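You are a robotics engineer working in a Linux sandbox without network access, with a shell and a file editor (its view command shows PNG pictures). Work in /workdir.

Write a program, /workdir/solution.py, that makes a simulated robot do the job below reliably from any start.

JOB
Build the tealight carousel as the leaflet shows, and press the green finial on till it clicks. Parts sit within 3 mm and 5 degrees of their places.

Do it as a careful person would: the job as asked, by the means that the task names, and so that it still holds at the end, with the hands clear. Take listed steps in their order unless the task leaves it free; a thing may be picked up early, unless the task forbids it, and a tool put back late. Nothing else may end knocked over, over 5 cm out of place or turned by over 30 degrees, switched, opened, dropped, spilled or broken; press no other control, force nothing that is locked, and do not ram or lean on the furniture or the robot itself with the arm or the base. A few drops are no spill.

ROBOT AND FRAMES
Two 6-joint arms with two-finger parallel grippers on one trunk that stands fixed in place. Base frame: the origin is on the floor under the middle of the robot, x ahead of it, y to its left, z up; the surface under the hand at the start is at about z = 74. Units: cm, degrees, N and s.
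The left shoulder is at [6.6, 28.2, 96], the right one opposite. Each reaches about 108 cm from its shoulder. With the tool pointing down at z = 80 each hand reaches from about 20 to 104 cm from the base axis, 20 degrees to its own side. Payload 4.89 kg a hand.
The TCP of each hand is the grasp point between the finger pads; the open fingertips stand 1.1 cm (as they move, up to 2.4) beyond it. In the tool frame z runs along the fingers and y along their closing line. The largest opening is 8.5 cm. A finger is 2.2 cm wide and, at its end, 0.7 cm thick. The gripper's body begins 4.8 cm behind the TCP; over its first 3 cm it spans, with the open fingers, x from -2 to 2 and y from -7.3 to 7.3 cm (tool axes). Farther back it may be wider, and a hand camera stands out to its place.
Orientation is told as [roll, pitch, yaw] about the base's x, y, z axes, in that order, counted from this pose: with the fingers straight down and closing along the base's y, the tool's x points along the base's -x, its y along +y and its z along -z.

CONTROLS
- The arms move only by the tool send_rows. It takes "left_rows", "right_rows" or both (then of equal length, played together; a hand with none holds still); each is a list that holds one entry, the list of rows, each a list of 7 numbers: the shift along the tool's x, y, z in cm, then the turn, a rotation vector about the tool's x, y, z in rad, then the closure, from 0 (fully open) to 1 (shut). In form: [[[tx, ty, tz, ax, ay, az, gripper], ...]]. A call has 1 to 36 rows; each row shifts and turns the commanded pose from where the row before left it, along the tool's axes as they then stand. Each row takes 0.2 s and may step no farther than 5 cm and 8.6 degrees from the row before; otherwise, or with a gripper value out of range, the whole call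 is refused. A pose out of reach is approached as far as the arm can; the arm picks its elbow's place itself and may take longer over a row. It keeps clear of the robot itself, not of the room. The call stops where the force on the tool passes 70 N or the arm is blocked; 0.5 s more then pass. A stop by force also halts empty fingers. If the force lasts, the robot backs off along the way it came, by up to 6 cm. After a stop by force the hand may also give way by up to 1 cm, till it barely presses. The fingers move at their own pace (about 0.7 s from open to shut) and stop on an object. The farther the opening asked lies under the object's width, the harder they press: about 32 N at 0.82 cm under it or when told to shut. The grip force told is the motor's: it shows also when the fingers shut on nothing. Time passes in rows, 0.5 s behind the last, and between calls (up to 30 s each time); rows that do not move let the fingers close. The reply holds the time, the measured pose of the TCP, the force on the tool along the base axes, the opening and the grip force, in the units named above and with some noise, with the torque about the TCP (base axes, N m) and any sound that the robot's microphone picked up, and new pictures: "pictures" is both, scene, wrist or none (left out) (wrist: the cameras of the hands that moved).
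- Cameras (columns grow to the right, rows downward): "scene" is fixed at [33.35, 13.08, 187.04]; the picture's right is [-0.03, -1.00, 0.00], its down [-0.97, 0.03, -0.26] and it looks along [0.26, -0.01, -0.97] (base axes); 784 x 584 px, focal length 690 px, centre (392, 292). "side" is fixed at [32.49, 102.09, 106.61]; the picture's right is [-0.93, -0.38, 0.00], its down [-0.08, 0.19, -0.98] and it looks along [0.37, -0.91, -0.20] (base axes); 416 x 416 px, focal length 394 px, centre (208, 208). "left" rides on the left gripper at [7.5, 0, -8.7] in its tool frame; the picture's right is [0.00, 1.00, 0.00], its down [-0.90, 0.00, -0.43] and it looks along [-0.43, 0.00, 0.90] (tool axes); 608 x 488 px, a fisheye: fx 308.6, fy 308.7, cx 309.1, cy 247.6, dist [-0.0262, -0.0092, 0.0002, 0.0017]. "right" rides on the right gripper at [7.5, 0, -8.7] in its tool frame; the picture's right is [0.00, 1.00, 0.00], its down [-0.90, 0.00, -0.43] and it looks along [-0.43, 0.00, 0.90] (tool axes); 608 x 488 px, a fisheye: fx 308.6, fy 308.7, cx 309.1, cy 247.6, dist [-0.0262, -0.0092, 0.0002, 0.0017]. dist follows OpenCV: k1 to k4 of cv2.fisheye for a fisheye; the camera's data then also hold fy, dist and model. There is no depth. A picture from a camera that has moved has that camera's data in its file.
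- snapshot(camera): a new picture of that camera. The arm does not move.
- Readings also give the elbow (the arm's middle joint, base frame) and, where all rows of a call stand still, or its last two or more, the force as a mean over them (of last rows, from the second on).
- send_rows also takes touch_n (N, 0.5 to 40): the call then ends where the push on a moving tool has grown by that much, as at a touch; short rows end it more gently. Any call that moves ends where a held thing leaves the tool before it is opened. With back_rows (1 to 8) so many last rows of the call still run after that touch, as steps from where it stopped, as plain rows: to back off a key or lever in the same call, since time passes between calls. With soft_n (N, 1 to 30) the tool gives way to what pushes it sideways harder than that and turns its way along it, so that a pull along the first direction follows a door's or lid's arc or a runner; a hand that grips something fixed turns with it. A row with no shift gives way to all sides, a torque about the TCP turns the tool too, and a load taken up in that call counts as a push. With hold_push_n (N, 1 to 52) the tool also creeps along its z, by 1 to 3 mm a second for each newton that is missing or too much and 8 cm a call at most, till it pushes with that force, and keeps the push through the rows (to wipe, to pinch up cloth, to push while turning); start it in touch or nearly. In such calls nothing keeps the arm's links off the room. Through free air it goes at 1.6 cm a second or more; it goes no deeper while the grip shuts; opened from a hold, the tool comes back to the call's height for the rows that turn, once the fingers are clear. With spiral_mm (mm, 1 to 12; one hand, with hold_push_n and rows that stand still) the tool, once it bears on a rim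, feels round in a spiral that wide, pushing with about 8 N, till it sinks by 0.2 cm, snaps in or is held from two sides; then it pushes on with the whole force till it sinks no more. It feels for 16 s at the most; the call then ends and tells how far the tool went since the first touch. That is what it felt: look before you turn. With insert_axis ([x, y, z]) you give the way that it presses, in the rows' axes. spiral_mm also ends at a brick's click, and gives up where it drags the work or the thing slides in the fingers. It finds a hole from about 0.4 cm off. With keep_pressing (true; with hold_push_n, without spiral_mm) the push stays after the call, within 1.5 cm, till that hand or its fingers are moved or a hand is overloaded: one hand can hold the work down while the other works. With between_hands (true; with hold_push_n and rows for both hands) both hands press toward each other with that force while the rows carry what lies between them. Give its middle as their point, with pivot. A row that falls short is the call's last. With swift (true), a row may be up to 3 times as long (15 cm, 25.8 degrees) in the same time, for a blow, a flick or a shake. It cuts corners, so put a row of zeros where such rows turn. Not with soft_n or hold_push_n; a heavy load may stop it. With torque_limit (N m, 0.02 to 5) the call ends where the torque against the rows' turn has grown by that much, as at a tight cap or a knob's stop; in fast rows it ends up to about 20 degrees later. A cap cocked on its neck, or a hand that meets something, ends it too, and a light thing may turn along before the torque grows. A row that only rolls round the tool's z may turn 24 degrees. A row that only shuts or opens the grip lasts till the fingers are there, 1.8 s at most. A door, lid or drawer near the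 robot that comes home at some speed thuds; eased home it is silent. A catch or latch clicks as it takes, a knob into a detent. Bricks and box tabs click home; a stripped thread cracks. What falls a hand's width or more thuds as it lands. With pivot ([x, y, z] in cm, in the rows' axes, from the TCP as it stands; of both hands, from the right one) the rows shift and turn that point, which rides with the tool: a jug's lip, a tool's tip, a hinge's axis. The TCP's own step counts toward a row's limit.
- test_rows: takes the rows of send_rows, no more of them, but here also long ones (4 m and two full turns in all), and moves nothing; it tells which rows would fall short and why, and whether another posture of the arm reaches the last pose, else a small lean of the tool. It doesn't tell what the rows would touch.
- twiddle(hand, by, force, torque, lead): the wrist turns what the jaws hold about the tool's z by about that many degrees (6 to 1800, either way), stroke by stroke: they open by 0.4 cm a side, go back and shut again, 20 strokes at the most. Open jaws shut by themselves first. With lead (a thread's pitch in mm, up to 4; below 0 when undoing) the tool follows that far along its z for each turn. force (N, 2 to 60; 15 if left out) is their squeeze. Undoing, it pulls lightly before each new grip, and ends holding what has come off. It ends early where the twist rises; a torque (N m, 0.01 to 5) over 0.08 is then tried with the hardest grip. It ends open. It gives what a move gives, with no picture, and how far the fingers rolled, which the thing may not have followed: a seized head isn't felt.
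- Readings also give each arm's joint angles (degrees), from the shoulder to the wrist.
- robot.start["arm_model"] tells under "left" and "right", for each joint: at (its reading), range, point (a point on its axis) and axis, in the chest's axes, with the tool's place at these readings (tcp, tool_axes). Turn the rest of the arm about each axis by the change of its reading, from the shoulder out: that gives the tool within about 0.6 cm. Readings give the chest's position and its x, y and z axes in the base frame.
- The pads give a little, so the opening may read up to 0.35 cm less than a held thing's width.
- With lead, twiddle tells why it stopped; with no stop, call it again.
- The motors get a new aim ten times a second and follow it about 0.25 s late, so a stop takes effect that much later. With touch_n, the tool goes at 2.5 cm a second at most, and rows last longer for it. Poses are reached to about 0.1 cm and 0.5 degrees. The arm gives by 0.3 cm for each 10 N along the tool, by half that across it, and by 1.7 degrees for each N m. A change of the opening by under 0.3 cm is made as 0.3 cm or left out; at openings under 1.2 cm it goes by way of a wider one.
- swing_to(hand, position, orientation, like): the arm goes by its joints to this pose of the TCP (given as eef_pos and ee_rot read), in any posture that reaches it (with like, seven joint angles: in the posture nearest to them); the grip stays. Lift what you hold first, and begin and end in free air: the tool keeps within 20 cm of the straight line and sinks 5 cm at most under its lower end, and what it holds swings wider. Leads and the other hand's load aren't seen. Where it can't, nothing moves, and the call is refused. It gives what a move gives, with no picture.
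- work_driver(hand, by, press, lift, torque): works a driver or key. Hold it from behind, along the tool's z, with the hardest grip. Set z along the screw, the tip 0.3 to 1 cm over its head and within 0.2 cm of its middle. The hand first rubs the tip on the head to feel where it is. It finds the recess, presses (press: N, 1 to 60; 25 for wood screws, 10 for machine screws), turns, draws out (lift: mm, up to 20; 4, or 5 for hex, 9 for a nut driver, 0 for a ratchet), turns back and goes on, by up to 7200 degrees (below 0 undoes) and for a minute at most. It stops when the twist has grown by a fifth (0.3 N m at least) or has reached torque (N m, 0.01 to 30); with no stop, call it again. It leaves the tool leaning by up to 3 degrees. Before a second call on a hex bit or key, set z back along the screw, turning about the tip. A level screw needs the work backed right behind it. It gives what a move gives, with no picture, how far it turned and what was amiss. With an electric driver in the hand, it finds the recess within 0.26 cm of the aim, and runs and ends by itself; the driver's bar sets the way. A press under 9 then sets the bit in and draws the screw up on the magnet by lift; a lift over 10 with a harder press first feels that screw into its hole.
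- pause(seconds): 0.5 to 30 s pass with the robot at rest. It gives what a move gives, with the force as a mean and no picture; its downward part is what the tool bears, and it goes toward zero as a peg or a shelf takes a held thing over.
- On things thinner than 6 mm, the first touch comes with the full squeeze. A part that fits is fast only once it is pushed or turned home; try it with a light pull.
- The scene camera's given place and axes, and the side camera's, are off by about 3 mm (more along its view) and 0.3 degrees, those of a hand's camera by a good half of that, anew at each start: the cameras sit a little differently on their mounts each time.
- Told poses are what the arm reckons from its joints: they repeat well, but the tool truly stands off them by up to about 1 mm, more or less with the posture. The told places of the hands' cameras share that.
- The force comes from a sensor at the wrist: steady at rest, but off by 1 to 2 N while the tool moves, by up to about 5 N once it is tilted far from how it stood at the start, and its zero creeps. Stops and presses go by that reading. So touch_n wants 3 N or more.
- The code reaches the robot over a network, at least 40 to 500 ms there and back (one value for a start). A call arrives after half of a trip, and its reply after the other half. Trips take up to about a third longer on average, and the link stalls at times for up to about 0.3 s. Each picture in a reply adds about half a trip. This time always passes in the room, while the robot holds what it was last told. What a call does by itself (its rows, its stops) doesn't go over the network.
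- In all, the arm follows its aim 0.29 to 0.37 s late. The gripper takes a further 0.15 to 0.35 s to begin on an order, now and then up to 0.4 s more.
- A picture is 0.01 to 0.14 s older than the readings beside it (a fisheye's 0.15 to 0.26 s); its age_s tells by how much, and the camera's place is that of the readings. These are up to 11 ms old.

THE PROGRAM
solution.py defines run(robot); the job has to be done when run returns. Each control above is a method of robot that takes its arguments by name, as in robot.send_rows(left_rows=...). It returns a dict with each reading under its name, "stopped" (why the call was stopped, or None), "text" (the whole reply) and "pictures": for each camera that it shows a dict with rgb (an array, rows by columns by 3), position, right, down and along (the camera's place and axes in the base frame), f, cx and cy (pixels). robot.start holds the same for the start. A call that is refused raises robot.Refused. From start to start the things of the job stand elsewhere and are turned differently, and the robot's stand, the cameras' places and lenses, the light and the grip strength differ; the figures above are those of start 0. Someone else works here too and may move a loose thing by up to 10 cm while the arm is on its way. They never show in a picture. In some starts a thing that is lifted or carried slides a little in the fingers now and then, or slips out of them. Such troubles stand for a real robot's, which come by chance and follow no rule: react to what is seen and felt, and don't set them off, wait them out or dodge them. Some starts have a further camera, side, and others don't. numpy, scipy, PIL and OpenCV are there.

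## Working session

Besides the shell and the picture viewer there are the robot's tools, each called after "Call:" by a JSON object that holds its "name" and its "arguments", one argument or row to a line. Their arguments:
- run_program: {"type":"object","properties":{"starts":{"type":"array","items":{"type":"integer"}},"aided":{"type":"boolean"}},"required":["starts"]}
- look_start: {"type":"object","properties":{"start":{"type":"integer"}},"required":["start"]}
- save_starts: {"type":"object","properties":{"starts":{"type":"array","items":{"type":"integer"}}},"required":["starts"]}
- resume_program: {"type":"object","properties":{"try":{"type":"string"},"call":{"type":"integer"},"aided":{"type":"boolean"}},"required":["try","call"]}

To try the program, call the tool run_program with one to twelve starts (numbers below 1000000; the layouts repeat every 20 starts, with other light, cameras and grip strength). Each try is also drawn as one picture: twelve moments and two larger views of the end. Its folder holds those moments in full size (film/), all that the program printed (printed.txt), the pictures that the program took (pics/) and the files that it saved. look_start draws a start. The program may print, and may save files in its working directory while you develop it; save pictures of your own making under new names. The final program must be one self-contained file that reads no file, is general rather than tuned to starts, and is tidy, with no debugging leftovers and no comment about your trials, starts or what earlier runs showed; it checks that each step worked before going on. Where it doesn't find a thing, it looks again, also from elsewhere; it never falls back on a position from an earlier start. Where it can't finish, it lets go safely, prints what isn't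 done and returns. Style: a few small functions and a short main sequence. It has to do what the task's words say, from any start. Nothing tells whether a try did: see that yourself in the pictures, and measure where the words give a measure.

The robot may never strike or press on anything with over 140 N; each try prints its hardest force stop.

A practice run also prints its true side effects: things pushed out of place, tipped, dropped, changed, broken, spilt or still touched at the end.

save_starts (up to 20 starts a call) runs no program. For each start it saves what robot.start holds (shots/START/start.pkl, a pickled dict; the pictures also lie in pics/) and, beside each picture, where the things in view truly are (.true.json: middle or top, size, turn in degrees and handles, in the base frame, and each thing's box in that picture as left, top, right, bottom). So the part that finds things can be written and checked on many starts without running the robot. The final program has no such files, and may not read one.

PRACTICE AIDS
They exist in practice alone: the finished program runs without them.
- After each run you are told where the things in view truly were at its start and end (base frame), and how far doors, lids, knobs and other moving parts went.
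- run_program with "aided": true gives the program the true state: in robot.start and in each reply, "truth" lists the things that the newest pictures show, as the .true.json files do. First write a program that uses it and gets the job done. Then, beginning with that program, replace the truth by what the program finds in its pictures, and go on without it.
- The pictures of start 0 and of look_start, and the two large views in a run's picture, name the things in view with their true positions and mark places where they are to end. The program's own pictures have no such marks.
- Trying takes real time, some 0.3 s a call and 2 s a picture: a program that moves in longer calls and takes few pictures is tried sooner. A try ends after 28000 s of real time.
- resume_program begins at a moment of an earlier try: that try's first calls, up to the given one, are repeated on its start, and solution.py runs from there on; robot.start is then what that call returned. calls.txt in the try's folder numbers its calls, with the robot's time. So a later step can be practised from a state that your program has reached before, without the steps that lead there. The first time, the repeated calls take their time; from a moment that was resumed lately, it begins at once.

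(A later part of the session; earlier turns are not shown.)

```bash
cd /workdir/dev && wc -l p?_*.py && cat p8_job.py
```

```text
  173 p1_geometry.py
   95 p2_robot.py
  163 p3_parts.py
  214 p4_vision.py
  237 p5_find.py
  186 p6_hand.py
  315 p7_plan.py
  469 p8_job.py
 1852 total
from p7_plan import *
from dbg import log


# ---------------------------------------------------------------- moving and looking

def travel(cell, hand, goal):
    hand.go(between(hand.tool, goal, 1.0) if near(hand.tool, goal, 1.5, 6) else plan_route(cell, hand, goal))


def park(cell, *hands):
    for hand in hands:
        if not hand.held and not near(hand.tool, home(hand.side), 2, 20):
            travel(cell, hand, home(hand.side))


def look_at(cell, point, distance, sights=(Z,), screens=()):
    plan = plan_view(cell, point, distance, np.array(sights), screens)
    if not plan.hand:
        raise Trouble("no hand gets a view")
    park(cell, cell.other(plan.hand))
    plan.hand.opening = OPEN
    travel(cell, plan.hand, plan.pose)
    return cell.look(plan.hand)


def try_look(cell, *aim):
    """A list with the view that look_at gives, or an empty one if no hand gets there."""
    try:
        return [look_at(cell, *aim)]
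    except Trouble:
        log("noview", None, *cell.hands)
        return []


def sights_of(thing):
    """From where a thing is best seen. Only one end, seen aslant, tells which way up a mast or a tealight is."""
    if thing.kind not in (MAST, TEALIGHT):
        return [Z]
    axis = thing.pose[:3, 2]
    return circle(1, 1.8, 12) if abs(axis[2]) > 0.5 else [Z + axis, Z - axis]


def locate(cell, thing, distance=11.0):
    """Finds a thing from close by, looking from two sides if it does not simply rest on the table."""
    kind = thing.kind
    others = [other for other in cell.things if not other.stands_on(thing) and other.kind is not LEAFLET]
    views = try_look(cell, thing.middle, distance, sights_of(thing), others)
    if not views:
        return False
    poses = resting_poses(kind, thing.middle, others)
    if kind in STEPS:
        poses += [seat for seat in cell.seats(kind) if norm(apply(seat, kind.shape.middle) - thing.middle) < 3]
    fit = identify(views, kind, poses, 3, others)
    log("locate", views[0], fit, kind)
    if fit.score < (0.65 if kind is MAST else 0.75) and kind in STEPS:
        aside = [sight for sight in circle(1, 1.1, 12) if angle(sight, views[0].eye - thing.middle) > 35]
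        views += try_look(cell, thing.middle, distance, aside, others)
    if len(views) == 2:
        fit = find_tumbled(views, kind, thing.middle, others)
        log("tumbled", views, fit, kind)
    if fit.score < (0.5 if kind in STEPS else 0.6):
        return False
    cell.relocate(thing, turned_like(kind, right_way_up(views, kind, fit.pose, others), thing.pose))
    log("wick" if kind is TEALIGHT else "peg", None, by_wick.log, round(thing.pose[2, 2], 1)) if kind in (TEALIGHT, VANE) else 0
    measure_neighbours(cell, views, thing)
    return True


def measure_neighbours(cell, views, thing):
    """Refines the poses of the loose things that a hand has to pass on its way to this one."""
    for other in cell.loose():
        if other.kind is not LEAFLET and 0 < norm(other.middle - thing.middle) < other.kind.shape.radius + 11:
            fit = judge(views, other.kind, other.pose, pose(other.middle), (0.5, 0.5, 0.04, 0.5, 0.5, 3),
                        cell.without(other), (10, 7, 4, 3, 2))
            if fit.score > 0.65:
                cell.relocate(other, fit.pose)


def turned_like(kind, T, before):
    """Of the poses that look like T, the one nearest to the pose before."""
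    if kind not in SYMMETRY or min(T[2, 2], before[2, 2]) < 0.9:
        return T
    return T @ turn(Z, heading(before) - heading(T) - wrap(heading(before) - heading(T), SYMMETRY[kind]))


def survey(cell):
    """Checks the loose things in the fixed camera's picture, and searches it for those that have moved."""
    def moved():
        return [thing for thing in cell.loose() if not still_there(view, thing, cell.without(thing))]

    view = cell.overview()
    if len(cell.things) == sum(STOCK.values()) and not moved():
        return
    park(cell, *cell.hands)
    view, base = cell.overview(), cell.find(BASE)
    gone = moved()
    if not base:
        cell.wall, cell.cloth = find_wall(view), np.vstack([cell.cloth, find_cloth(view)])
    log("moved", None, [(thing.kind.name, thing.middle.round(1)) for thing in gone])
    cell.things = cell.without(*gone)
    for kind, count in STOCK.items():
        earlier = [thing for thing in gone if thing.kind is kind]
        others = [thing for thing in cell.things if not any(thing.stands_on(old) for old in earlier)]
        found = search(view, kind, count - sum(thing.kind is kind for thing in cell.things), others)
        cell.things += found + earlier[len(found):]
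        if kind is BASE and earlier and found:
            cell.things[-1] = base
            cell.relocate(base, turned_like(BASE, found[0].pose, base.pose))
    log("survey", view, cell.things)
    if not cell.find(BASE):
        raise Trouble("the base is not in sight")
    if base in (None, *gone):
        seen = cell.find(BASE).middle
        if locate(cell, cell.find(BASE), 14) and not base:
            cell.scene_error = pose(cell.find(BASE).middle - seen)
            for thing in cell.without(cell.find(BASE)):
                thing.pose = cell.scene_error @ thing.pose


def sightings(cell, kind):
    """Where loose parts of a kind seem to be: in the fixed camera's pictures, then in a hand's, all over the table."""
    for _ in range(3):
        survey(cell)
        loose = [thing for thing in cell.loose() if thing.kind is kind]
        yield from sorted(loose, key=lambda thing: 50 * thing.tries + norm(thing.middle - cell.find(BASE).middle))[:1]
    spots = box(range(34, 95, 18), range(-40, 60, 22), [TABLE])
    for spot in spots[np.argsort(norm(spots - cell.find(BASE).middle))]:
        for view in try_look(cell, spot, 16):
            for part in search(view, kind, 1, cell.things):
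                cell.things.append(part)
                yield part


def seek(cell, kind):
    for part in sightings(cell, kind):
        if locate(cell, part):
            return part
        cell.things.remove(part)
        cell.vary(0.4)
    raise Trouble(f"no loose {kind.name} is in sight")


def measure(cell, view, thing, sideways, height, tilt):
    """Refines the pose of a thing that is where it is thought to be, with so much doubt, unless it is hidden."""
    def refined(poses):
        doubt = (sideways, sideways, height, tilt, tilt, spin)
        return best(judge([view], kind, T, pose(T[:3, 3]), doubt, others) for T in poses)

    kind, others = thing.kind, cell.without(thing)
    spin = 3 if kind is not HUB else 8 if len(cell.built(VANE)) < 6 else 0.1  # Only open holes show the hub's turn.
    if len(view.outline(kind.shape, thing.pose, others)[0]) < 40:
        return
    fit = refined(thing.pose @ turn(Z, yaw) for yaw in ((0, -2, 2) if kind is BASE else [0]))
    if fit.score < 0.72:
        poses = [thing.pose @ turn(Z, yaw) for yaw in (range(-24, 25, 6) if kind in SYMMETRY and spin > 1 else [0])]
        other = refined(guess.pose for guess in match(view, view.evidence(kind, others), kind.marks, poses, 1.5))
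        fit = other if other.score > fit.score + 0.05 else fit
    log("measure", view, fit, thing.kind, thing.pose)
    if fit.score < 0.5:
        raise Trouble(f"the {kind.name} is not where it was")
    cell.relocate(thing, fit.pose)


def check_seating(cell, view, part, height, tilt):
    """Makes sure that a part sits in a seat. Where the view leaves doubt, a closer look decides."""
    part.host, seat = None, part.pose
    with contextlib.suppress(Trouble):
        measure(cell, view, part, 0.1, height, tilt)
        if cell.settle(part):
            return
    cell.relocate(part, seat)
    if not (locate(cell, part) and cell.settle(part)):
        raise Trouble(f"the {part.kind.name} does not sit right")


def measure_held(cell, views, hand):
    part, others = hand.held, cell.without(hand.held)
    fit = find_grip(views, hand, others)
    log("held", views, fit, part.kind, part.pose, hand.tool)
    if fit.score < 0.45:
        raise Trouble(f"the {part.kind.name} does not show in the fingers")
    hand.hold(part, right_way_up(views, part.kind, fit.pose, others), hand.width)
    log("wick" if part.kind is TEALIGHT else "peg", None, by_wick.log, round(part.pose[2, 2], 1)) if part.kind in (TEALIGHT, VANE) else 0


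def look_from_beside(cell, hand, host):
    """The other hand's view of a held part, if it gets one, brought into line with the host under that part."""
    views = try_look(cell, hand.held.pose[:3, 3], 9, [side * hand.tool[:3, 1] + 0.7 * Z for side in (1, -1)])
    for view in views:
        fit = refine([view], *host.figure, pose(host.middle), (0.12, 0.12, 0.12, 0.01, 0.01, 0.01), cell.without(host))
        log("side", view, fit, host.kind, host.pose)
        if fit.score > 0.5:
            view.camera = host.pose @ inv(fit.pose) @ view.camera
    return views


# ---------------------------------------------------------------- handling

def pick(cell, part):
    part.tries += 1
    _, hand, grip, _ = plan = plan_pick(cell, part)
    if not hand:
        raise Trouble(f"the {part.kind.name} cannot be reached")
    log("pick", None, plan)
    park(cell, cell.other(hand))
    hand.opening = min(grip.width + grip.spare, OPEN)
    travel(cell, hand, part.pose @ grip.tool @ shift(z=-HOVER))
    measure(cell, cell.look(hand), part, 0.5, 0.03, 0.3)
    take(hand, part, grip)
    hand.move(shift(z=4) @ hand.tool, 0.6)
    return hand


def take(hand, part, grip):
    """Closes in on a part from just behind its grip, feeling the way, and shuts the fingers on it."""
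    goal = part.pose @ grip.tool
    hand.move(goal @ shift(z=-HOVER + 1), 1.0)
    arrived = hand.feel(goal, 0.4) or norm(hand.tool[:3, 3] - goal[:3, 3]) < 0.3
    if not (arrived and hand.squeeze(part.kind, grip.width)):
        log("missed", None, hand)
        hand.set_opening(grip.width + grip.spare)
        hand.move(hand.tool @ shift(z=-HOVER), 1.0)
        raise Trouble(f"the {hand.name} hand did not get hold of the {part.kind.name}")
    log("taken", None, hand, goal)
    hand.hold(part, hand.tool @ inv(grip.tool), grip.width)


def let_go(hand, retreat):
    hand.held = None
    hand.set_opening(max(hand.width + RELEASE, 1.4))
    hand.move(retreat, 0.8)


def hand_over(cell, giver, plan):
    """Passes the part on, unless it has slid so far that the hands would meet."""
    part, taker = giver.held, plan.hand
    park(cell, taker)
    travel(cell, giver, plan.pose @ inv(giver.grip))
    view = cell.look(giver)
    taker.opening = min(plan.grip.width + plan.grip.spare, OPEN)
    travel(cell, taker, part.pose @ plan.grip.tool @ shift(z=-HOVER))
    measure_held(cell, [view, cell.look(taker)], giver)
    tools = backed(part.pose @ plan.grip.tool, 0, 1.5, 3.5)
    free = clearance(obstacles(cell, part, [giver]), tools, taker.opening).min() > -0.1
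    if free and near(taker.tool, tools[-1], 10, 60) and strain(taker, tools[None]) < np.inf:
        take(taker, part, plan.grip)
        let_go(giver, giver.tool @ shift(z=-HOVER))
        park(cell, giver)


def lower(hand):
    """Lowers the held part till it rests on something, and lets go."""
    height = apply(hand.held.pose, hand.held.kind.shape.corners)[:, 2].min() - TABLE
    hand.feel(shift(z=0.05 - height) @ hand.tool, 0.25)
    log("down", None, hand)
    let_go(hand, shift(z=HOVER) @ hand.tool)


def set_down(cell, hand):
    park(cell, cell.other(hand))
    plan = plan_setting_down(cell, obstacles(cell, hand.held), hand, hand.actual_grip())
    if not plan.hand:
        raise Trouble(f"there is no room to set the {hand.held.kind.name} down")
    travel(cell, hand, shift(z=3) @ plan.pose @ inv(hand.grip))
    lower(hand)


def under_rotor(cell, part):
    return norm((part.middle - cell.find(BASE).middle)[:2]) < 17.5 and part.tries < 5


def uncover(cell, part):
    """Takes the mast and the tealights off again, nearest first, till a part that fell among them can be laid out."""
    tops = cell.built(TEALIGHT) + cell.built(MAST) * (not cell.built(SPINDLE))
    for top in sorted(tops, key=lambda top: norm((top.middle - part.middle)[:2])):
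        top.host = None
        set_down(cell, pick(cell, top))
        if plan_pick(cell, part).hand:
            break
    set_down(cell, pick(cell, part))


def line_up(cell, hand):
    """Brings the held part over its seat and returns that seat, or None if the grip does not suit any.

    The host is measured from a little aside, where the part hides nothing, and again from just above.
    """
    part, step = hand.held, STEPS[hand.held.kind]
    host, seat, around = cell.find(step.host), None, obstacles(cell, hand.held)
    for height, aside in ((3.5, 4.5), (1.5, 0)):
        seat = plan_placing(cell, around, hand, part.kind, hand.actual_grip(), seat).pose
        if seat is None:
            return None
        over = seat @ shift(z=step.depth + height) @ inv(hand.grip)
        tools = np.array([pose(-share * aside * unit(over[:3, 0] * (1, 1, 0))) @ over for share in (1, 0.6, 0.3)])
        free = (clearance(around, tools, hand.width, hand.side) > 0.5) & (strain(hand, tools[:, None]) < np.inf)
        travel(cell, hand, [*tools[free], over][0])
        view = cell.look(hand)
        measure(cell, view, cell.find(BASE), 0.3, 0.03, 0.05)
        if host.kind is not BASE:
            measure(cell, view, host, 0.1, 0.03, 0.3)
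        around = obstacles(cell, part)
    measure_held(cell, [view, *look_from_beside(cell, hand, host)], hand)
    park(cell, cell.other(hand))
    return plan_placing(cell, around, hand, part.kind, hand.actual_grip(), seat).pose


def square_rotor(cell, hand):
    """Turns the hub by the vane in it till it stands to the rings as in the leaflet; returns that turn."""
    hub = cell.find(HUB)
    drift = wrap(heading(hub.pose) - heading(cell.find(BASE).pose), 30)
    change = hub.pose @ turn(Z, -drift * (abs(drift) > 2)) @ inv(hub.pose)
    hand.move(change @ hand.tool, 0.2)
    cell.relocate(hub, change @ hub.pose)
    return change


def put_in(cell, hand):
    """Lowers the held part into its seat and lets go, unless it stops short; tells whether it is in."""
    part, step = hand.held, STEPS[hand.held.kind]
    park(cell, cell.other(hand))
    seat = line_up(cell, hand)
    if seat is None:
        return False

    def tool_at(height):
        return seat @ shift(z=height) @ inv(hand.grip)

    travel(cell, hand, tool_at(step.depth + 1))
    hand.move(tool_at(step.depth + 0.35), 0.1)
    if hand.feel(tool_at(max(step.depth - 0.5, 0)), 0.08):
        hand.feel(tool_at(-0.5), 0.2)
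    log("in", None, hand, inv(seat) @ part.pose)
    if (inv(seat) @ part.pose)[2, 3] > step.slack:
        hand.move(tool_at(step.depth + 2), 0.5)
        hand.whim += 0.3
        return False
    if part.kind is VANE:
        seat = square_rotor(cell, hand) @ seat
    let_go(hand, shift(z=HOVER) @ hand.tool)
    part.pose = seat
    check_seating(cell, cell.look(hand), part, 0.1, 1)
    log("seated", None, inv(seat) @ part.pose)
    return True


def install(cell, kind):
    """One go at one part: it is picked up, passed on or laid out anew as need be, and put in."""
    log("install", None, kind.name, len(cell.built(kind)))
    for _ in range(7):
        hand = next((hand for hand in cell.hands if hand.held), None)
        if not hand:
            part = seek(cell, kind)
            if cell.settle(part):
                return
            if under_rotor(cell, part) and not cell.built(VANE) and not plan_pick(cell, part).hand:
                return uncover(cell, part)
            hand = pick(cell, part)
        around, grip = obstacles(cell, hand.held), hand.actual_grip()
        if grip.final and plan_placing(cell, around, hand, kind, grip).hand:
            if put_in(cell, hand):
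                return
            continue
        plan = plan_handover(cell, around, hand, kind, grip, placing_costs(cell, around, kind))
        log("handover", None, plan)
        if plan.cost < SETTING_DOWN + 1:
            hand_over(cell, hand, plan)
        else:
            set_down(cell, hand)
    raise Trouble(f"no good grip on the {kind.name}")


def press(cell, finial):
    """Presses the finial straight down with the shut fingertips, harder step by step, till it clicks."""
    _, hand, _, tool = plan_pressing(cell, apply(finial.pose, 3.4 * Z))
    if not hand:
        raise Trouble("no hand reaches the finial's top")
    park(cell, cell.other(hand))
    hand.opening = 0
    travel(cell, hand, shift(z=3) @ tool)
    hand.move(shift(z=0.8) @ tool, 0.4)
    idle = hand.force[2]
    hand.feel(shift(z=-0.6) @ tool, 0.1)
    down = 0.2 * unit(-Z - tool[2, 2] * tool[:3, 2])  # The arm gives twice as much along the tool as across it.
    for steps in range(1, 21):
        hand.follow([pose(down) @ hand.tool])
        log("press", None, hand, inv(tool) @ hand.tool, cell.clicked)
        if cell.clicked or hand.reply["stopped"] or hand.force[2] - idle > 54:
            break
    hand.follow(between(hand.tool, pose(-steps * down) @ hand.tool, 0.4))
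    hand.move(shift(z=3) @ tool, 0.6)
    log("pressed", None, hand, [h.sounds for h in cell.hands])
    if not cell.clicked:
        raise Trouble("the finial did not click")


def inspect(cell):
    """Looks the carousel over from above; a part that is not in its place counts as loose again."""
    parts = [part for kind in STEPS for part in cell.built(kind)]
    if not parts:
        return
    view = look_at(cell, np.r_[cell.find(BASE).middle[:2], parts[-1].middle[2]], 12)
    measure(cell, view, cell.find(BASE), 0.3, 0.03, 0.05)
    if vanes := cell.built(VANE):
        hub = cell.find(HUB)
        cell.relocate(hub, hub.pose @ turn(Z, find_turn(view, hub, vanes, cell.without(*vanes))))
    for part in parts:
        shown = [len(view.outline(*part.figure, others)[0]) for others in (cell.without(part), ())]
        if shown[0] > 0.6 * shown[1] and not (part.kind is FINIAL and cell.clicked):
            check_seating(cell, view, part, 0.02, 0.2)


def empty_hands(cell):
    for hand in cell.hands:
        if hand.held:
            set_down(cell, hand)


# ---------------------------------------------------------------- the job

def build(cell):
    """Takes stock of what is done, and does the rest in the leaflet's order."""
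    survey(cell)
    empty_hands(cell)
    inspect(cell)
    while kind := cell.next_kind():
        if kind is VANE and cell.find(FINIAL) in cell.loose() and under_rotor(cell, cell.find(FINIAL)):
            set_down(cell, pick(cell, seek(cell, FINIAL)))
        else:
            install(cell, kind)
        for hand in cell.hands:
            hand.whim = 0.0
    if not cell.clicked:
        press(cell, cell.find(FINIAL))
    inspect(cell)


def withdraw(cell):
    try:
        empty_hands(cell)
    finally:
        for hand in cell.hands:
            if hand.held:
                lower(hand)
    park(cell, *cell.hands)


def persist(cell, work, tries):
    """Takes the work up again after each trouble, till there have been so many with no part put in between."""
    failures = Counter()
    while max(failures.values(), default=0) < tries:
        try:
            return work(cell)
        except Exception as trouble:
            import traceback; isinstance(trouble, (Trouble, cell.robot.Refused)) or print(traceback.format_exc()[-300:])  # DEBUG
            print(f"Trouble: {trouble}.")
            log("TROUBLE", None, trouble, *cell.hands)
            failures[sum(thing.host is not None for thing in cell.things)] += 1
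            cell.vary(0.4)


def run(robot):
    cell = Cell(robot)
    persist(cell, build, 10)
    persist(cell, withdraw, 4)
    undone = [f"{left} x {kind.name}" for kind in STEPS if (left := STOCK[kind] - len(cell.built(kind)))]
    undone += ["the finial's click"] * (not cell.clicked)
    print("Not done: " + ", ".join(undone) if undone else "The carousel is built, and the finial has clicked on.")
```

```bash
cd /workdir && ls runs | tail -15; grep -h -E "^[ 0-9.]*press" runs/028_start61/log.txt | cut -c1-260 | head -40
```

```text
027_start53
027_start54
027_start55
028_start56
028_start57
028_start58
028_start59
028_start60
028_start61
028_start62
028_start63
028_start64
028_start65
028_start66
028_start67
234 press right t=1115.6 gap 0.0 f 33.5 F [-0.5, 0.4, 3.8]  0.03 0.01 -0.07 | -0.1 -0.4 0.4 False
235 press right t=1116.6 gap 0.0 f 33.8 F [-0.7, 0.2, 7.4]  0.03 0.01 -0.05 | -0.1 -0.5 0.4 False
236 press right t=1117.6 gap 0.0 f 34.1 F [-0.9, 0.3, 10.3]  0.03 0.02 -0.03 | -0.1 -0.5 0.4 False
237 press right t=1118.6 gap 0.0 f 34.0 F [-0.9, -0.1, 13.8]  0.03 0.02 0.02 | -0.1 -0.6 0.4 False
238 press right t=1119.6 gap 0.0 f 34.1 F [-1.4, -0.2, 15.3]  0.03 0.01 0.06 | -0.0 -0.6 0.4 False
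239 press right t=1120.6 gap 0.0 f 33.8 F [-1.5, 0.0, 18.1]  -0.07 0.01 0.10 | -0.0 -0.7 0.4 False
240 press right t=1121.5 gap 0.0 f 33.6 F [-0.9, -0.2, 21.5]  -0.07 -0.01 0.13 | -0.0 -0.8 0.4 False
241 press right t=1122.5 gap 0.0 f 33.6 F [-1.1, -0.4, 23.3]  -0.09 -0.02 0.14 | 0.1 -0.8 0.3 False
242 press right t=1123.5 gap 0.0 f 32.9 F [-1.3, -0.2, 26.0]  -0.09 -0.04 0.15 | 0.1 -0.9 0.3 False
243 press right t=1124.5 gap 0.0 f 33.7 F [-1.4, -0.4, 29.4]  -0.13 -0.06 0.16 | 0.1 -1.0 0.3 False
244 press right t=1125.5 gap 0.0 f 34.3 F [-1.3, -0.1, 32.1]  -0.07 -0.08 0.16 | 0.2 -1.1 0.3 False
245 press right t=1126.5 gap 0.0 f 34.0 F [-2.0, -0.1, 35.5]  -0.17 0.00 0.16 | 0.2 -1.2 0.3 False
246 press right t=1127.4 gap 0.0 f 33.9 F [-2.0, 0.1, 38.9]  -0.18 -0.01 0.18 | 0.2 -1.3 0.3 False
247 press right t=1128.4 gap 0.0 f 33.8 F [-1.6, -0.1, 42.5]  -0.20 -0.03 0.18 | 0.2 -1.4 0.3 False
248 press right t=1129.4 gap 0.0 f 33.5 F [-1.9, -0.6, 45.2]  -0.23 -0.06 0.20 | 0.3 -1.5 0.3 False
249 press right t=1130.4 gap 0.0 f 34.2 F [-1.6, -0.4, 48.3]  -0.21 -0.08 0.20 | 0.3 -1.5 0.3 False
250 press right t=1131.4 gap 0.0 f 34.1 F [-2.3, -0.6, 50.9]  -0.25 -0.02 0.21 | 0.3 -1.6 0.3 False
251 press right t=1132.4 gap 0.0 f 33.7 F [-1.8, -0.4, 54.6]  -0.19 -0.05 0.21 | 0.3 -1.7 0.3 False
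252 pressed right t=1136.8 gap 0.0 f 35.3 F [-0.7, 1.2, 0.7]  ['', '']
263 press right t=1159.2 gap 0.0 f 34.5 F [-0.6, 0.7, 3.4]  0.02 -0.02 0.11 | -0.3 -0.0 0.3 False
264 press right t=1160.2 gap 0.0 f 33.9 F [-0.6, 0.8, 7.2]  0.02 -0.01 0.12 | -0.4 0.1 0.3 False
265 press right t=1161.2 gap 0.0 f 33.1 F [-0.7, 0.8, 10.5]  0.03 0.01 0.13 | -0.4 0.2 0.3 False
266 press right t=1162.2 gap 0.0 f 33.4 F [-0.7, 0.5, 13.6]  0.03 0.03 0.14 | -0.5 0.2 0.3 False
267 press right t=1163.2 gap 0.0 f 33.5 F [-0.9, 0.9, 17.9] heard: snap  0.09 -0.01 0.14 | -0.6 0.3 0.3 True
268 pressed right t=1166.5 gap 0.0 f 35.2 F [-0.1, 0.9, 0.1]  ['', ' snap']
```

```bash
cd /workdir/dev && cat p1_geometry.py p2_robot.py p3_parts.py
```

```text
"""Builds the tealight carousel: tealights, mast, spindle, hub, vanes and finial, in that order.

The fixed camera finds the parts and the hand cameras measure them. A part that lies on its side is
passed from one hand to the other, so that it can be put in from above. Units: cm, degrees and N.
"""
import contextlib
import functools
import itertools
from collections import Counter, namedtuple

import cv2
import numpy as np
from scipy.spatial import ConvexHull, cKDTree
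from scipy.spatial.transform import Rotation

X, Y, Z = np.eye(3)
TABLE = 74.0


# ---------------------------------------------------------------- poses (4 x 4 matrices)

def pose(position=(0, 0, 0), axes=np.eye(3)):
    T = np.eye(4)
    T[:3, 3], T[:3, :3] = position, axes
    return T


def shift(x=0.0, y=0.0, z=0.0):
    return pose((x, y, z))


def twist(step):
    """The pose of a six-vector: a shift, then a rotation vector in rad."""
    return pose(step[:3], cv2.Rodrigues(np.array(step[3:6], float))[0])


def untwist(T):
    return np.r_[T[:3, 3], Rotation.from_matrix(T[:3, :3]).as_rotvec()]


def turn(axis, degrees):
    return twist(np.r_[0, 0, 0, np.radians(degrees) * np.asarray(axis)])


def inv(T):
    return np.linalg.inv(T)


def apply(T, points):
    """The points moved by a pose, or by each pose of a stack."""
    moved = np.asarray(points, float) @ np.swapaxes(T[..., :3, :3], -1, -2)
    return moved + (T[:3, 3] if T.ndim == 2 else T[:, None, :3, 3])


def norm(v):
    return np.linalg.norm(v, axis=-1)


def dot(a, b):
    return np.sum(a * b, -1)


def unit(v):
    return v / (norm(v)[..., None] + 1e-12)


def angle(a, b):
    return np.degrees(np.arccos(np.clip(dot(unit(a), unit(b)), -1, 1)))


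def heading(T):
    return np.degrees(np.arctan2(T[1, 0], T[0, 0]))


def near(A, B, distance, degrees):
    way = untwist(inv(A) @ B)
    return norm(way[:3]) < distance and np.degrees(norm(way[3:])) < degrees


def wrap(degrees, period=360.0):
    return (degrees + period / 2) % period - period / 2


def aligning(a, b):
    """The least turn that takes direction a to direction b."""
    axis = np.cross(a, b)
    return turn(unit(axis) if norm(axis) > 1e-9 else X, angle(a, b))


def between(start, end, step):
    """Poses along the straight way from start (left out) to end."""
    way = untwist(inv(start) @ end)
    count = int(max(norm(way[:3]), np.degrees(norm(way[3:])) / 4) / step) + 1
    return [start @ twist(way * k / count) for k in range(1, count + 1)]


# ---------------------------------------------------------------- shapes

def box(x, y, z):
    return np.array(list(itertools.product(x, y, z)), float)


def circle(radius, z, sides=40):
    a = np.linspace(0, 2 * np.pi, sides, endpoint=False)
    return np.c_[radius * np.cos(a), radius * np.sin(a), np.full(sides, z)]


def lathe(*profile, sides=40):
    return np.vstack([circle(radius, z, sides) for radius, z in profile])


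def square(half, z):
    return circle(half * np.sqrt(2), z, 8)[1::2]


def edge_samples(a, b, normal_1, normal_2, pitch):
    """Rows of point, tangent and the two faces' normals, along the edge from a to b."""
    count = max(1, round(norm(b - a) / pitch))
    points = a + np.outer((np.arange(count) + 0.5) / count, b - a)
    return np.hstack([points, np.tile(np.r_[unit(b - a), normal_1, normal_2], (count, 1))])


class Shape:
    """Convex solids, with the rims of holes as level outlines that run anticlockwise seen from outside."""

    def __init__(self, solids, rims=(), pitch=0.15):
        self.solids, self.rims, self.pitch = [np.asarray(solid, float) for solid in solids], rims, pitch
        self.hulls = [ConvexHull(solid) for solid in self.solids]
        self.planes = [np.unique(hull.equations.round(5), axis=0) for hull in self.hulls]
        self.corners = np.vstack(self.solids)
        self.middle = (self.corners.min(0) + self.corners.max(0)) / 2
        self.radius = norm(self.corners - self.middle).max()

    def edges(self):
        rows = []
        for hull in self.hulls:
            for face, others in enumerate(hull.neighbors):
                for corner, other in enumerate(others):
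                    normals = hull.equations[[face, other], :3]
                    if face < other and normals[0] @ normals[1] < 0.99999:
                        ends = hull.points[np.delete(hull.simplices[face], corner)]
                        rows.append(edge_samples(*ends, *normals, self.pitch))
        for rim in self.rims:
            out = unit(np.cross(rim[1] - rim[0], rim[2] - rim[1]))
            for a, b in zip(rim, np.roll(rim, -1, 0)):
                rows.append(edge_samples(a, b, out, np.cross(out, unit(b - a)), self.pitch))
        return np.vstack(rows).reshape(-1, 4, 3)

    @functools.cache
    def surface(self, pitch):
        """Points all over the surface, about pitch apart."""
        cloud = [self.corners]
        for solid, planes in zip(self.solids, self.planes):
            ticks = [np.linspace(a, b, int((b - a) / pitch) + 2) for a, b in zip(solid.min(0), solid.max(0))]
            points = np.stack(np.meshgrid(*ticks), -1).reshape(-1, 3)
            for _ in range(3):
                height = points @ planes[:, :3].T + planes[:, 3]
                near = np.abs(height.max(1)) < pitch / 2
                points = (points - height.max(1)[:, None] * planes[height.argmax(1), :3])[near]
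            cloud.append(points)
        return np.vstack(cloud)

    def hides(self, points, eye, grow=-0.02):
        """Which of the points lie in or behind this shape as seen from eye, all in its own frame."""
        hidden = np.zeros(len(points), bool)
        for planes in self.planes:
            height = points @ planes[:, :3].T + planes[:, 3] - grow
            slope = (eye - points) @ planes[:, :3].T + 1e-12
            crossing = -height / slope
            enter = np.where(slope < 0, crossing, 0).max(1)
            hidden |= np.maximum(enter, 0) < np.where(slope > 0, crossing, 1).min(1)
        return hidden
from p1_geometry import *


# ---------------------------------------------------------------- the robot's build

SIDES = {"left": 1, "right": -1}
DOWN = pose(axes=np.diag([-1.0, 1.0, -1.0]))
CAMERA = shift(7.5, 0, -8.7) @ turn(Y, -25.47) @ turn(Z, 90)
LIMITS = np.array([(-170, 170), (-54, 112), (14, 160), (-66, 273), (18, 162), (-175, 175)])
UPPER_ARM, FOREARM, OFFSET, WRIST, TOOL = 42.5, 39.2, 13.35, 10.0, 24.2
OPEN = 8.53


def fingertip(gap):
    """How far the fingertips stand beyond the TCP."""
    return np.sqrt(5.7 ** 2 - (gap / 2 - 0.6) ** 2) - 3.29


def pads(gap, tip):
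    outline = [(1.07, tip - 3.72), (1.07, tip - 0.4), (0.95, tip - 0.12), (0.67, tip)]
    return [[(a * x, b * (gap / 2 + y), z) for x, z in outline for y in (0, 0.67) for a in (1, -1)] for b in (1, -1)]


@functools.cache
def gripper(gap):
    """The shapes of the fingers, of the body and of the camera, in the tool's frame."""
    h, tip = gap / 2, fingertip(gap)
    backs = [box((-1.07, 1.07), (s * (h + 0.6), s * (h + 1.35)), (tip - 3.8, tip - 0.6)) for s in (1, -1)]
    linkage = [(h + 0.05, tip - 3.75), (h + 1.4, tip - 3.6), (h + 2.9, tip - 4.4), (6.2 + h / 4, -6.3 - 0.65 * h),
               (4, -9.5), (0.6 + h / 10, -6)]
    body = [[(x, s * y, z) for y, z in linkage for x in (-1.95, 1.95)] for s in (1, -1)]
    body += [box((-2, 2), (-4.2, 4.2), (-7.8, -4.8)), lathe((4, -14.2), (4, -7.8), sides=12),
             box((-5.2, -2.8), (-2, 2), (-12, -8.2))]
    return Shape(pads(gap, tip) + backs), Shape(body), Shape([box((3.5, 9.8), (-1.6, 1.6), (-12.5, -8.1))])


@functools.cache
def open_pads():
    """The edges of the open finger pads that show clearly in the hand's own camera."""
    shape, eye = Shape(pads(8.51, 1.065), pitch=0.05), CAMERA[:3, 3]
    points, _, first, second = shape.edges.transpose(1, 0, 2)
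    contour = (dot(eye - points, first) > 0) != (dot(eye - points, second) > 0)
    shape.edges = shape.edges[contour & ((points[:, 2] > 0.06) | (points[:, 0] < -1) & (points[:, 2] > -2.1))]
    return shape


def arm_frame(side, q1):
    """The shoulder's centre, and the level directions along and across the arm's plane."""
    a = np.radians(-side * q1)
    along, across = np.c_[np.cos(a), np.sin(a), 0 * a], np.c_[-np.sin(a), np.cos(a), 0 * a]
    return np.array([6.0, 42.0 * side, 96.0]), along, across


def joints_for(side, tools):
    """The six joint angles for each tool pose, elbow up; NaN where it is out of reach."""
    tools = np.reshape(tools, (-1, 4, 4))
    axis, tool_x = tools[:, :3, 2], tools[:, :3, 0]
    wrist = tools[:, :3, 3] - TOOL * axis - arm_frame(side, 0.0)[0]
    with np.errstate(invalid="ignore"):
        q1 = -np.degrees(side * np.arctan2(wrist[:, 1], wrist[:, 0]) + np.arcsin(OFFSET / norm(wrist[:, :2])))
        _, along, across = arm_frame(side, q1)
        link = unit(np.cross(axis, across))
        reach, height = dot(wrist - WRIST * link, along), (wrist - WRIST * link)[:, 2]
        q3 = np.arccos((reach ** 2 + height ** 2 - UPPER_ARM ** 2 - FOREARM ** 2) / (2 * UPPER_ARM * FOREARM))
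        q2 = np.arctan2(reach, height) - np.arctan2(FOREARM * np.sin(q3), UPPER_ARM + FOREARM * np.cos(q3))
        q4 = q2 + q3 - np.arctan2(-link[:, 2], dot(link, along))
        q5 = np.arccos(-side * dot(axis, across))
        q6 = -side * np.arctan2(dot(np.cross(tool_x, link), axis), -dot(link, tool_x))
    joints = np.c_[q1, np.degrees(np.c_[q2, q3, q4, q5, q6])]
    joints[~np.all((joints > LIMITS[:, 0] + 4) & (joints < LIMITS[:, 1] - 4), 1)] = np.nan
    return joints


def arm_at(side, joints):
    """For each row of joint angles: the tool's pose, and the centres of balls that fill the arm."""
    joints = np.reshape(joints, (-1, 6))
    shoulder, along, across = arm_frame(side, joints[:, 0])
    q2, q3, q4, q5, q6 = np.radians(joints[:, 1:].T[..., None])
    inward = -side * across
    elbow = shoulder + UPPER_ARM * (along * np.sin(q2) + Z * np.cos(q2))
    forearm = elbow + FOREARM * (along * np.sin(q2 + q3) + Z * np.cos(q2 + q3))
    link = along * np.cos(q2 + q3 - q4) - Z * np.sin(q2 + q3 - q4)
    wrist = forearm + OFFSET * inward + WRIST * link
    axis = inward * np.cos(q5) + np.cross(across, link) * np.sin(q5)
    tool_x = -link * np.cos(q6) + side * np.cross(axis, link) * np.sin(q6)
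    tools = np.tile(np.eye(4), (len(joints), 1, 1))
    tools[:, :3] = np.stack([tool_x, np.cross(axis, tool_x), axis, wrist + TOOL * axis], -1)
    limbs = [(shoulder + 13.8 * inward, elbow + 13.8 * inward, 8), (elbow + 15 * inward, elbow - inward, 4),
             (elbow, forearm, 9), (forearm - 2 * inward, forearm + OFFSET * inward, 4),
             (wrist - 12.5 * link, wrist, 4), (wrist - 2.5 * axis, wrist + 8 * axis, 4)]
    balls = [a + (b - a) * share for a, b, count in limbs for share in np.linspace(0, 1, count)]
    return tools, np.stack(balls, 1)


BALL_RADII = np.repeat((7.0, 5.5, 4.8), (12, 9, 12))
from p2_robot import *


# ---------------------------------------------------------------- the parts and how to hold them

# The tool's pose on the part, the part's width there, a cost, whether the part can be put in so, and how much wider
# the fingers stand on their way to it.
Grip = namedtuple("Grip", "tool width cost final spare", defaults=[1.4])
TILTS = (0, 10, -10, 20, -20, 30, -30, 45, -45)


def pinch(centre, across, toward, width):
    """The tool's pose that puts the middle of the pads' ends at centre, with the fingers pointing toward."""
    return pose(centre - toward * (fingertip(width) - 1.07), np.c_[np.cross(across, toward), across, toward])


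def from_above(width, x, floor, flips=(1,), backs=(0,), tilts=TILTS):
    """Grips that a part can be put in with: the pads stay above floor, whatever their tilt."""
    grips = []
    for tilt, flip, back in itertools.product(tilts, flips, backs):
        sin, cos = np.sin(np.radians(tilt)), np.cos(np.radians(tilt))
        centre = np.array([x + back * np.sign(tilt), 0, floor + 0.4 + 0.675 * (abs(sin) + cos)])
        cost = (tilt / 35) ** 2 + back + (tilt < 0) * 0.1 + (flip < 0)
        if back == 0 or abs(tilt) > 25:
            grips.append(Grip(pinch(centre, flip * Y, -sin * X - cos * Z, width), width, cost, True))
    return grips


def fan(width, centre, across, side, tilts, back, cost=0.0):
    """Grips to pick a part up with and pass it on: from one side, tilted about the closing line."""
    tools = [pinch(centre + back * side, flip * across, -apply(turn(across, tilt), side), width)
             for tilt in tilts for flip in (1, -1)]
    return [Grip(tool, width, cost, False) for tool in tools]


def round_grips(width, floor, waist, waist_width, backs=(0, 0.7)):
    passing = [fan(waist_width, waist * Z, Y, X, range(-30, 91, 15), back, back) for back in backs]
    return from_above(width, 0, floor, backs=backs) + sum(passing, [])


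def overturn(height):
    return shift(z=height) @ turn(X, 180)


def disc_grips(width, height, floor):
    """Grips on a short, wide part: from its top, from its bottom, from the side and by its faces."""
    upended = [grip._replace(tool=overturn(height) @ grip.tool, final=False) for grip in from_above(width, 0, 0.5)]
    return round_grips(width, floor, height / 2, width, (0,)) + upended + spare_grips(width, height, ())


def spare_grips(width, length, heights):
    """Grips for a round part that lies close beside something: from end to end, and across it at these heights."""
    ends = [fan(length, length / 2 * Z + aside * Y, Z, X, [0], 0.4, 1) for aside in (0, 0.5, -0.5)]
    return sum(ends + [fan(width, height * Z, Y, X, range(-45, 46, 15), back, 1.5)
                       for height in heights for back in (0.4, 0.7)], [])


def vane_grips():
    grips = from_above(0.78, 1.6, 0.3, flips=(1, -1), tilts=TILTS[:7])
    width, normal = BLADE[:3, 1], BLADE[:3, 2]
    for side in (1, -1):
        for x, back, cost in ((7.5, 1.4, 0.0), (6.7, 1.3, 0.2), (8.8, 1.4, 0.3)):
            grips += fan(0.2, x * X + 0.6 * Z, side * normal, side * width, range(-60, 31, 15), back, cost)
        for back in (0.6, 0.85, 1.1):
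            grips += fan(0.8, -1.6 * Z, side * X, side * Y, range(-90, 31, 15), back, 2 * back)
            grips += fan(1.2, 2.1 * X + 0.6 * Z, Z, side * Y, range(-30, 31, 15), back, 2 * back)
    awkward = [fan(3.8, apply(BLADE, 8.4 * X), width, side * normal, range(-45, 46, 15), 0.6, 4) for side in (1, -1)]
    awkward += [fan(0.8, -1.5 * Z, across, -Z, range(-75, 76, 15), 0.6, 4) for across in (X, Y)]
    return grips + [grip._replace(tool=grip.tool @ turn(X, lean)) for grip in sum(awkward, []) for lean in (0, 15, -15)]


class Kind:
    """A sort of thing: its shape, the marks on it that show its colour, and the ways it rests and is held.

    A rest is the direction that is up, with the height of the lowest point if that is off the table.
    """

    def __init__(self, name, colour, shape, rests=(Z,), grips=(), marks=None, yaws=range(0, 360, 10), turned=False):
        self.name, self.colour, self.shape, self.marks = name, colour, shape, marks or shape
        self.grips, self.turned = grips, turned
        self.spins = np.array([turn(Z, yaw) for yaw in range(0, 360 if turned else 1, 15)])
        self.rests = []
        for rest in rests:
            T = aligning(unit(np.array(rest[:3], float)), Z)
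            T = shift(*-apply(T, self.marks.middle)[:2], sum(rest[3:]) - apply(T, shape.corners)[:, 2].min()) @ T
            self.rests += [turn(Z, yaw) @ T for yaw in ([0] if turned and abs(T[2, 2]) > 0.99 else yaws)]


def leaflet_drawings():
    """The larger coloured drawings on the slanted card: middle and half axes, across it and up it."""
    ovals = [(16.5, 18.9, 3.6, 2.3), (8.3, 18.3, 3.6, 2.3), (0.2, 17.6, 3.6, 2.3), (-7.9, 17.1, 3.6, 2.3),
             (-16, 20.2, 2, 1.9), (-18.5, 26, 1.2, 1.1), (13.9, 25.6, 1.2, 0.8), (16.3, 3, 3, 1.9),
             (8.3, 3, 2.2, 1.8), (-1.9, 4, 4.2, 2.5), (-14, 6.6, 4.9, 4.8)]
    return Shape([apply(turn(Y, -60), lathe((1, 0), (1, 0.05), sides=20) * (b, a, 1) + (v, y, 0))
                  for y, v, a, b in ovals], pitch=0.6)


BLADE = shift(z=0.6) @ turn(X, 30)
RINGS = [turn(Z, 45 + 90 * k) @ shift(6.6, 0, 1.8) for k in range(4)]
HOLES = [turn(Z, 60 * k) @ shift(1.825, 0, 2.6) for k in range(6)]

RIMS = Shape([apply(ring, lathe((2.28, 0), (2.28, 0.5))) for ring in RINGS])
BASE = Kind("base", "brown", Shape(
    [lathe((9.8, 0), (9.8, 1.5), (9.5, 1.8), sides=64), lathe((1.9, 1.8), (1.9, 4)), *RIMS.solids],
    [circle(1.2, 4)] + [apply(ring, circle(2.07, 0.5)) for ring in RINGS], pitch=0.3), turned=True)
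TEALIGHT = Kind("tealight", "white", Shape([lathe((1.9, 0), (1.9, 1.7))]), (Z, X, (*-Z, 0.45)),
                disc_grips(3.8, 1.7, 0.8), Shape([lathe((1.9, 1.6), (1.9, 1.7))]), turned=True)
MAST = Kind("mast", "green", Shape([lathe((1.1, 0), (1.1, 11.5))], [circle(0.48, 11.5)]), (Z, (*Z, 0.6), X),
            round_grips(2.2, 8.3, 1.6, 2.2), turned=True)
SPINDLE = Kind("spindle", "brass", Shape([lathe((0.38, 0), (0.38, 1.8), sides=24), lathe((0.9, 1.8), (0.9, 3.2)),
                                          lathe((0.385, 3.2), (0.385, 6.8), (0.26, 7), sides=24)]),
               (Z, X, (1, 0, -0.14)), round_grips(1.8, 2.0, 0.2, 0.76) + spare_grips(0.77, 7.0, (5, 6.3)), turned=True)
HUB = Kind("hub", "red", Shape([lathe((2.9, 0), (2.9, 2.6))],
                               [circle(0.41, 2.6, 16)] + [apply(hole, square(0.41, 0)) for hole in HOLES]),
           (Z, X, -Z), disc_grips(5.8, 2.6, 0.9), turned=True)
VANE = Kind("vane", "wood", Shape(
    [box((-0.4, 3.6), (-0.39, 0.39), (0, 1.2)), np.vstack([square(0.4, 0), square(0.4, -1.74), square(0.24, -2)]),
     apply(BLADE, np.vstack([box([x], (-y, y), (-0.1, 0.1)) for x, y in ((3.3, 0.9), (8.5, 1.9), (9.6, 1.2))]))]),
    ((0.144, 1, 0), (0.144, -1, 0), (0, 0.75, -0.67), (0, 0.22, -1), (-0.2, -0.6, 0.77), (*Z, 0.8)), vane_grips())
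FINIAL = Kind("finial", "green", Shape([lathe((0.89, 0), (0.89, 2.67), (0.62, 3.15), (0.39, 3.31), (0.1, 3.4))],
                                       [circle(0.45, 0, 20)[::-1]]),
              (X, Z), round_grips(1.78, 1.4, -0.1, 1.78) + spare_grips(1.78, 3.4, (1.3, 2.2)), turned=True)
HOLDER = Kind("holder", "grey", Shape([box((-14, 14), (-2.4, 2.4), (0, 2.8))], pitch=0.4), yaws=range(0, 180, 5))
BLOCK = Kind("block", "wood", Shape([box((-5.5, 5.5), (-2.5, 2.5), (0, 2.6))], pitch=0.3), yaws=range(0, 180, 10))
LEAFLET = Kind("leaflet", "brown", Shape([np.vstack([box((0, 19), (-21, 21), [0]), box([15.3], (-21, 21), [26.5])])]),
               marks=leaflet_drawings(), yaws=range(-45, 46, 3))

# The wall with its sill, from the wall's foot; the robot's trunk; the table's right end, where other work lies.
WALL = Shape([box((0, 1), (-90, 90), (TABLE, 135)), box((-5.6, 0), (-90, 90), (90.8, 92.8))])
KEEP_OFF = Shape([box((10, 19), (-55, 55), (TABLE, 83)), box((20, 76), (-80, -48), (TABLE, 81)),
                  box((76, 100), (-80, -58), (TABLE, 96))])

SYMMETRY = {BASE: 90, HUB: 60}
STOCK = {BASE: 1, LEAFLET: 1, BLOCK: 1, HOLDER: 1, MAST: 1, HUB: 1, FINIAL: 1, TEALIGHT: 4, VANE: 6, SPINDLE: 1}

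# The steps in their order: what a part is put onto, its places there, how far it goes in, and how far short of
# that it may be let go.
Step = namedtuple("Step", "host seats depth slack")
STEPS = {TEALIGHT: Step(BASE, RINGS, 0.5, 0.25), MAST: Step(BASE, [shift(z=1.8)], 2.2, 0.8),
         SPINDLE: Step(MAST, [shift(z=9.7)], 1.8, 0.8), HUB: Step(SPINDLE, [shift(z=3.2)], 3.8, 1.3),
         VANE: Step(HUB, HOLES, 2.0, 0.8), FINIAL: Step(HUB, [shift(z=2.85)], 1.0, 0.4)}


class Thing:
    """One thing in the room. host is the thing that it has been built onto."""

    def __init__(self, kind, T):
        self.kind, self.pose, self.host, self.tries = kind, T, None, 0

    @property
    def figure(self):
        return self.kind.shape, self.pose

    @property
    def middle(self):
        return apply(self.pose, self.kind.shape.middle)

    def contains(self, points):
        local = apply(inv(self.pose), points)
        return np.any([(local @ planes[:, :3].T + planes[:, 3]).max(1) < -0.3 for planes in self.kind.shape.planes], 0)

    def stands_on(self, other):
        return self is other or self.host is not None and self.host.stands_on(other)
```

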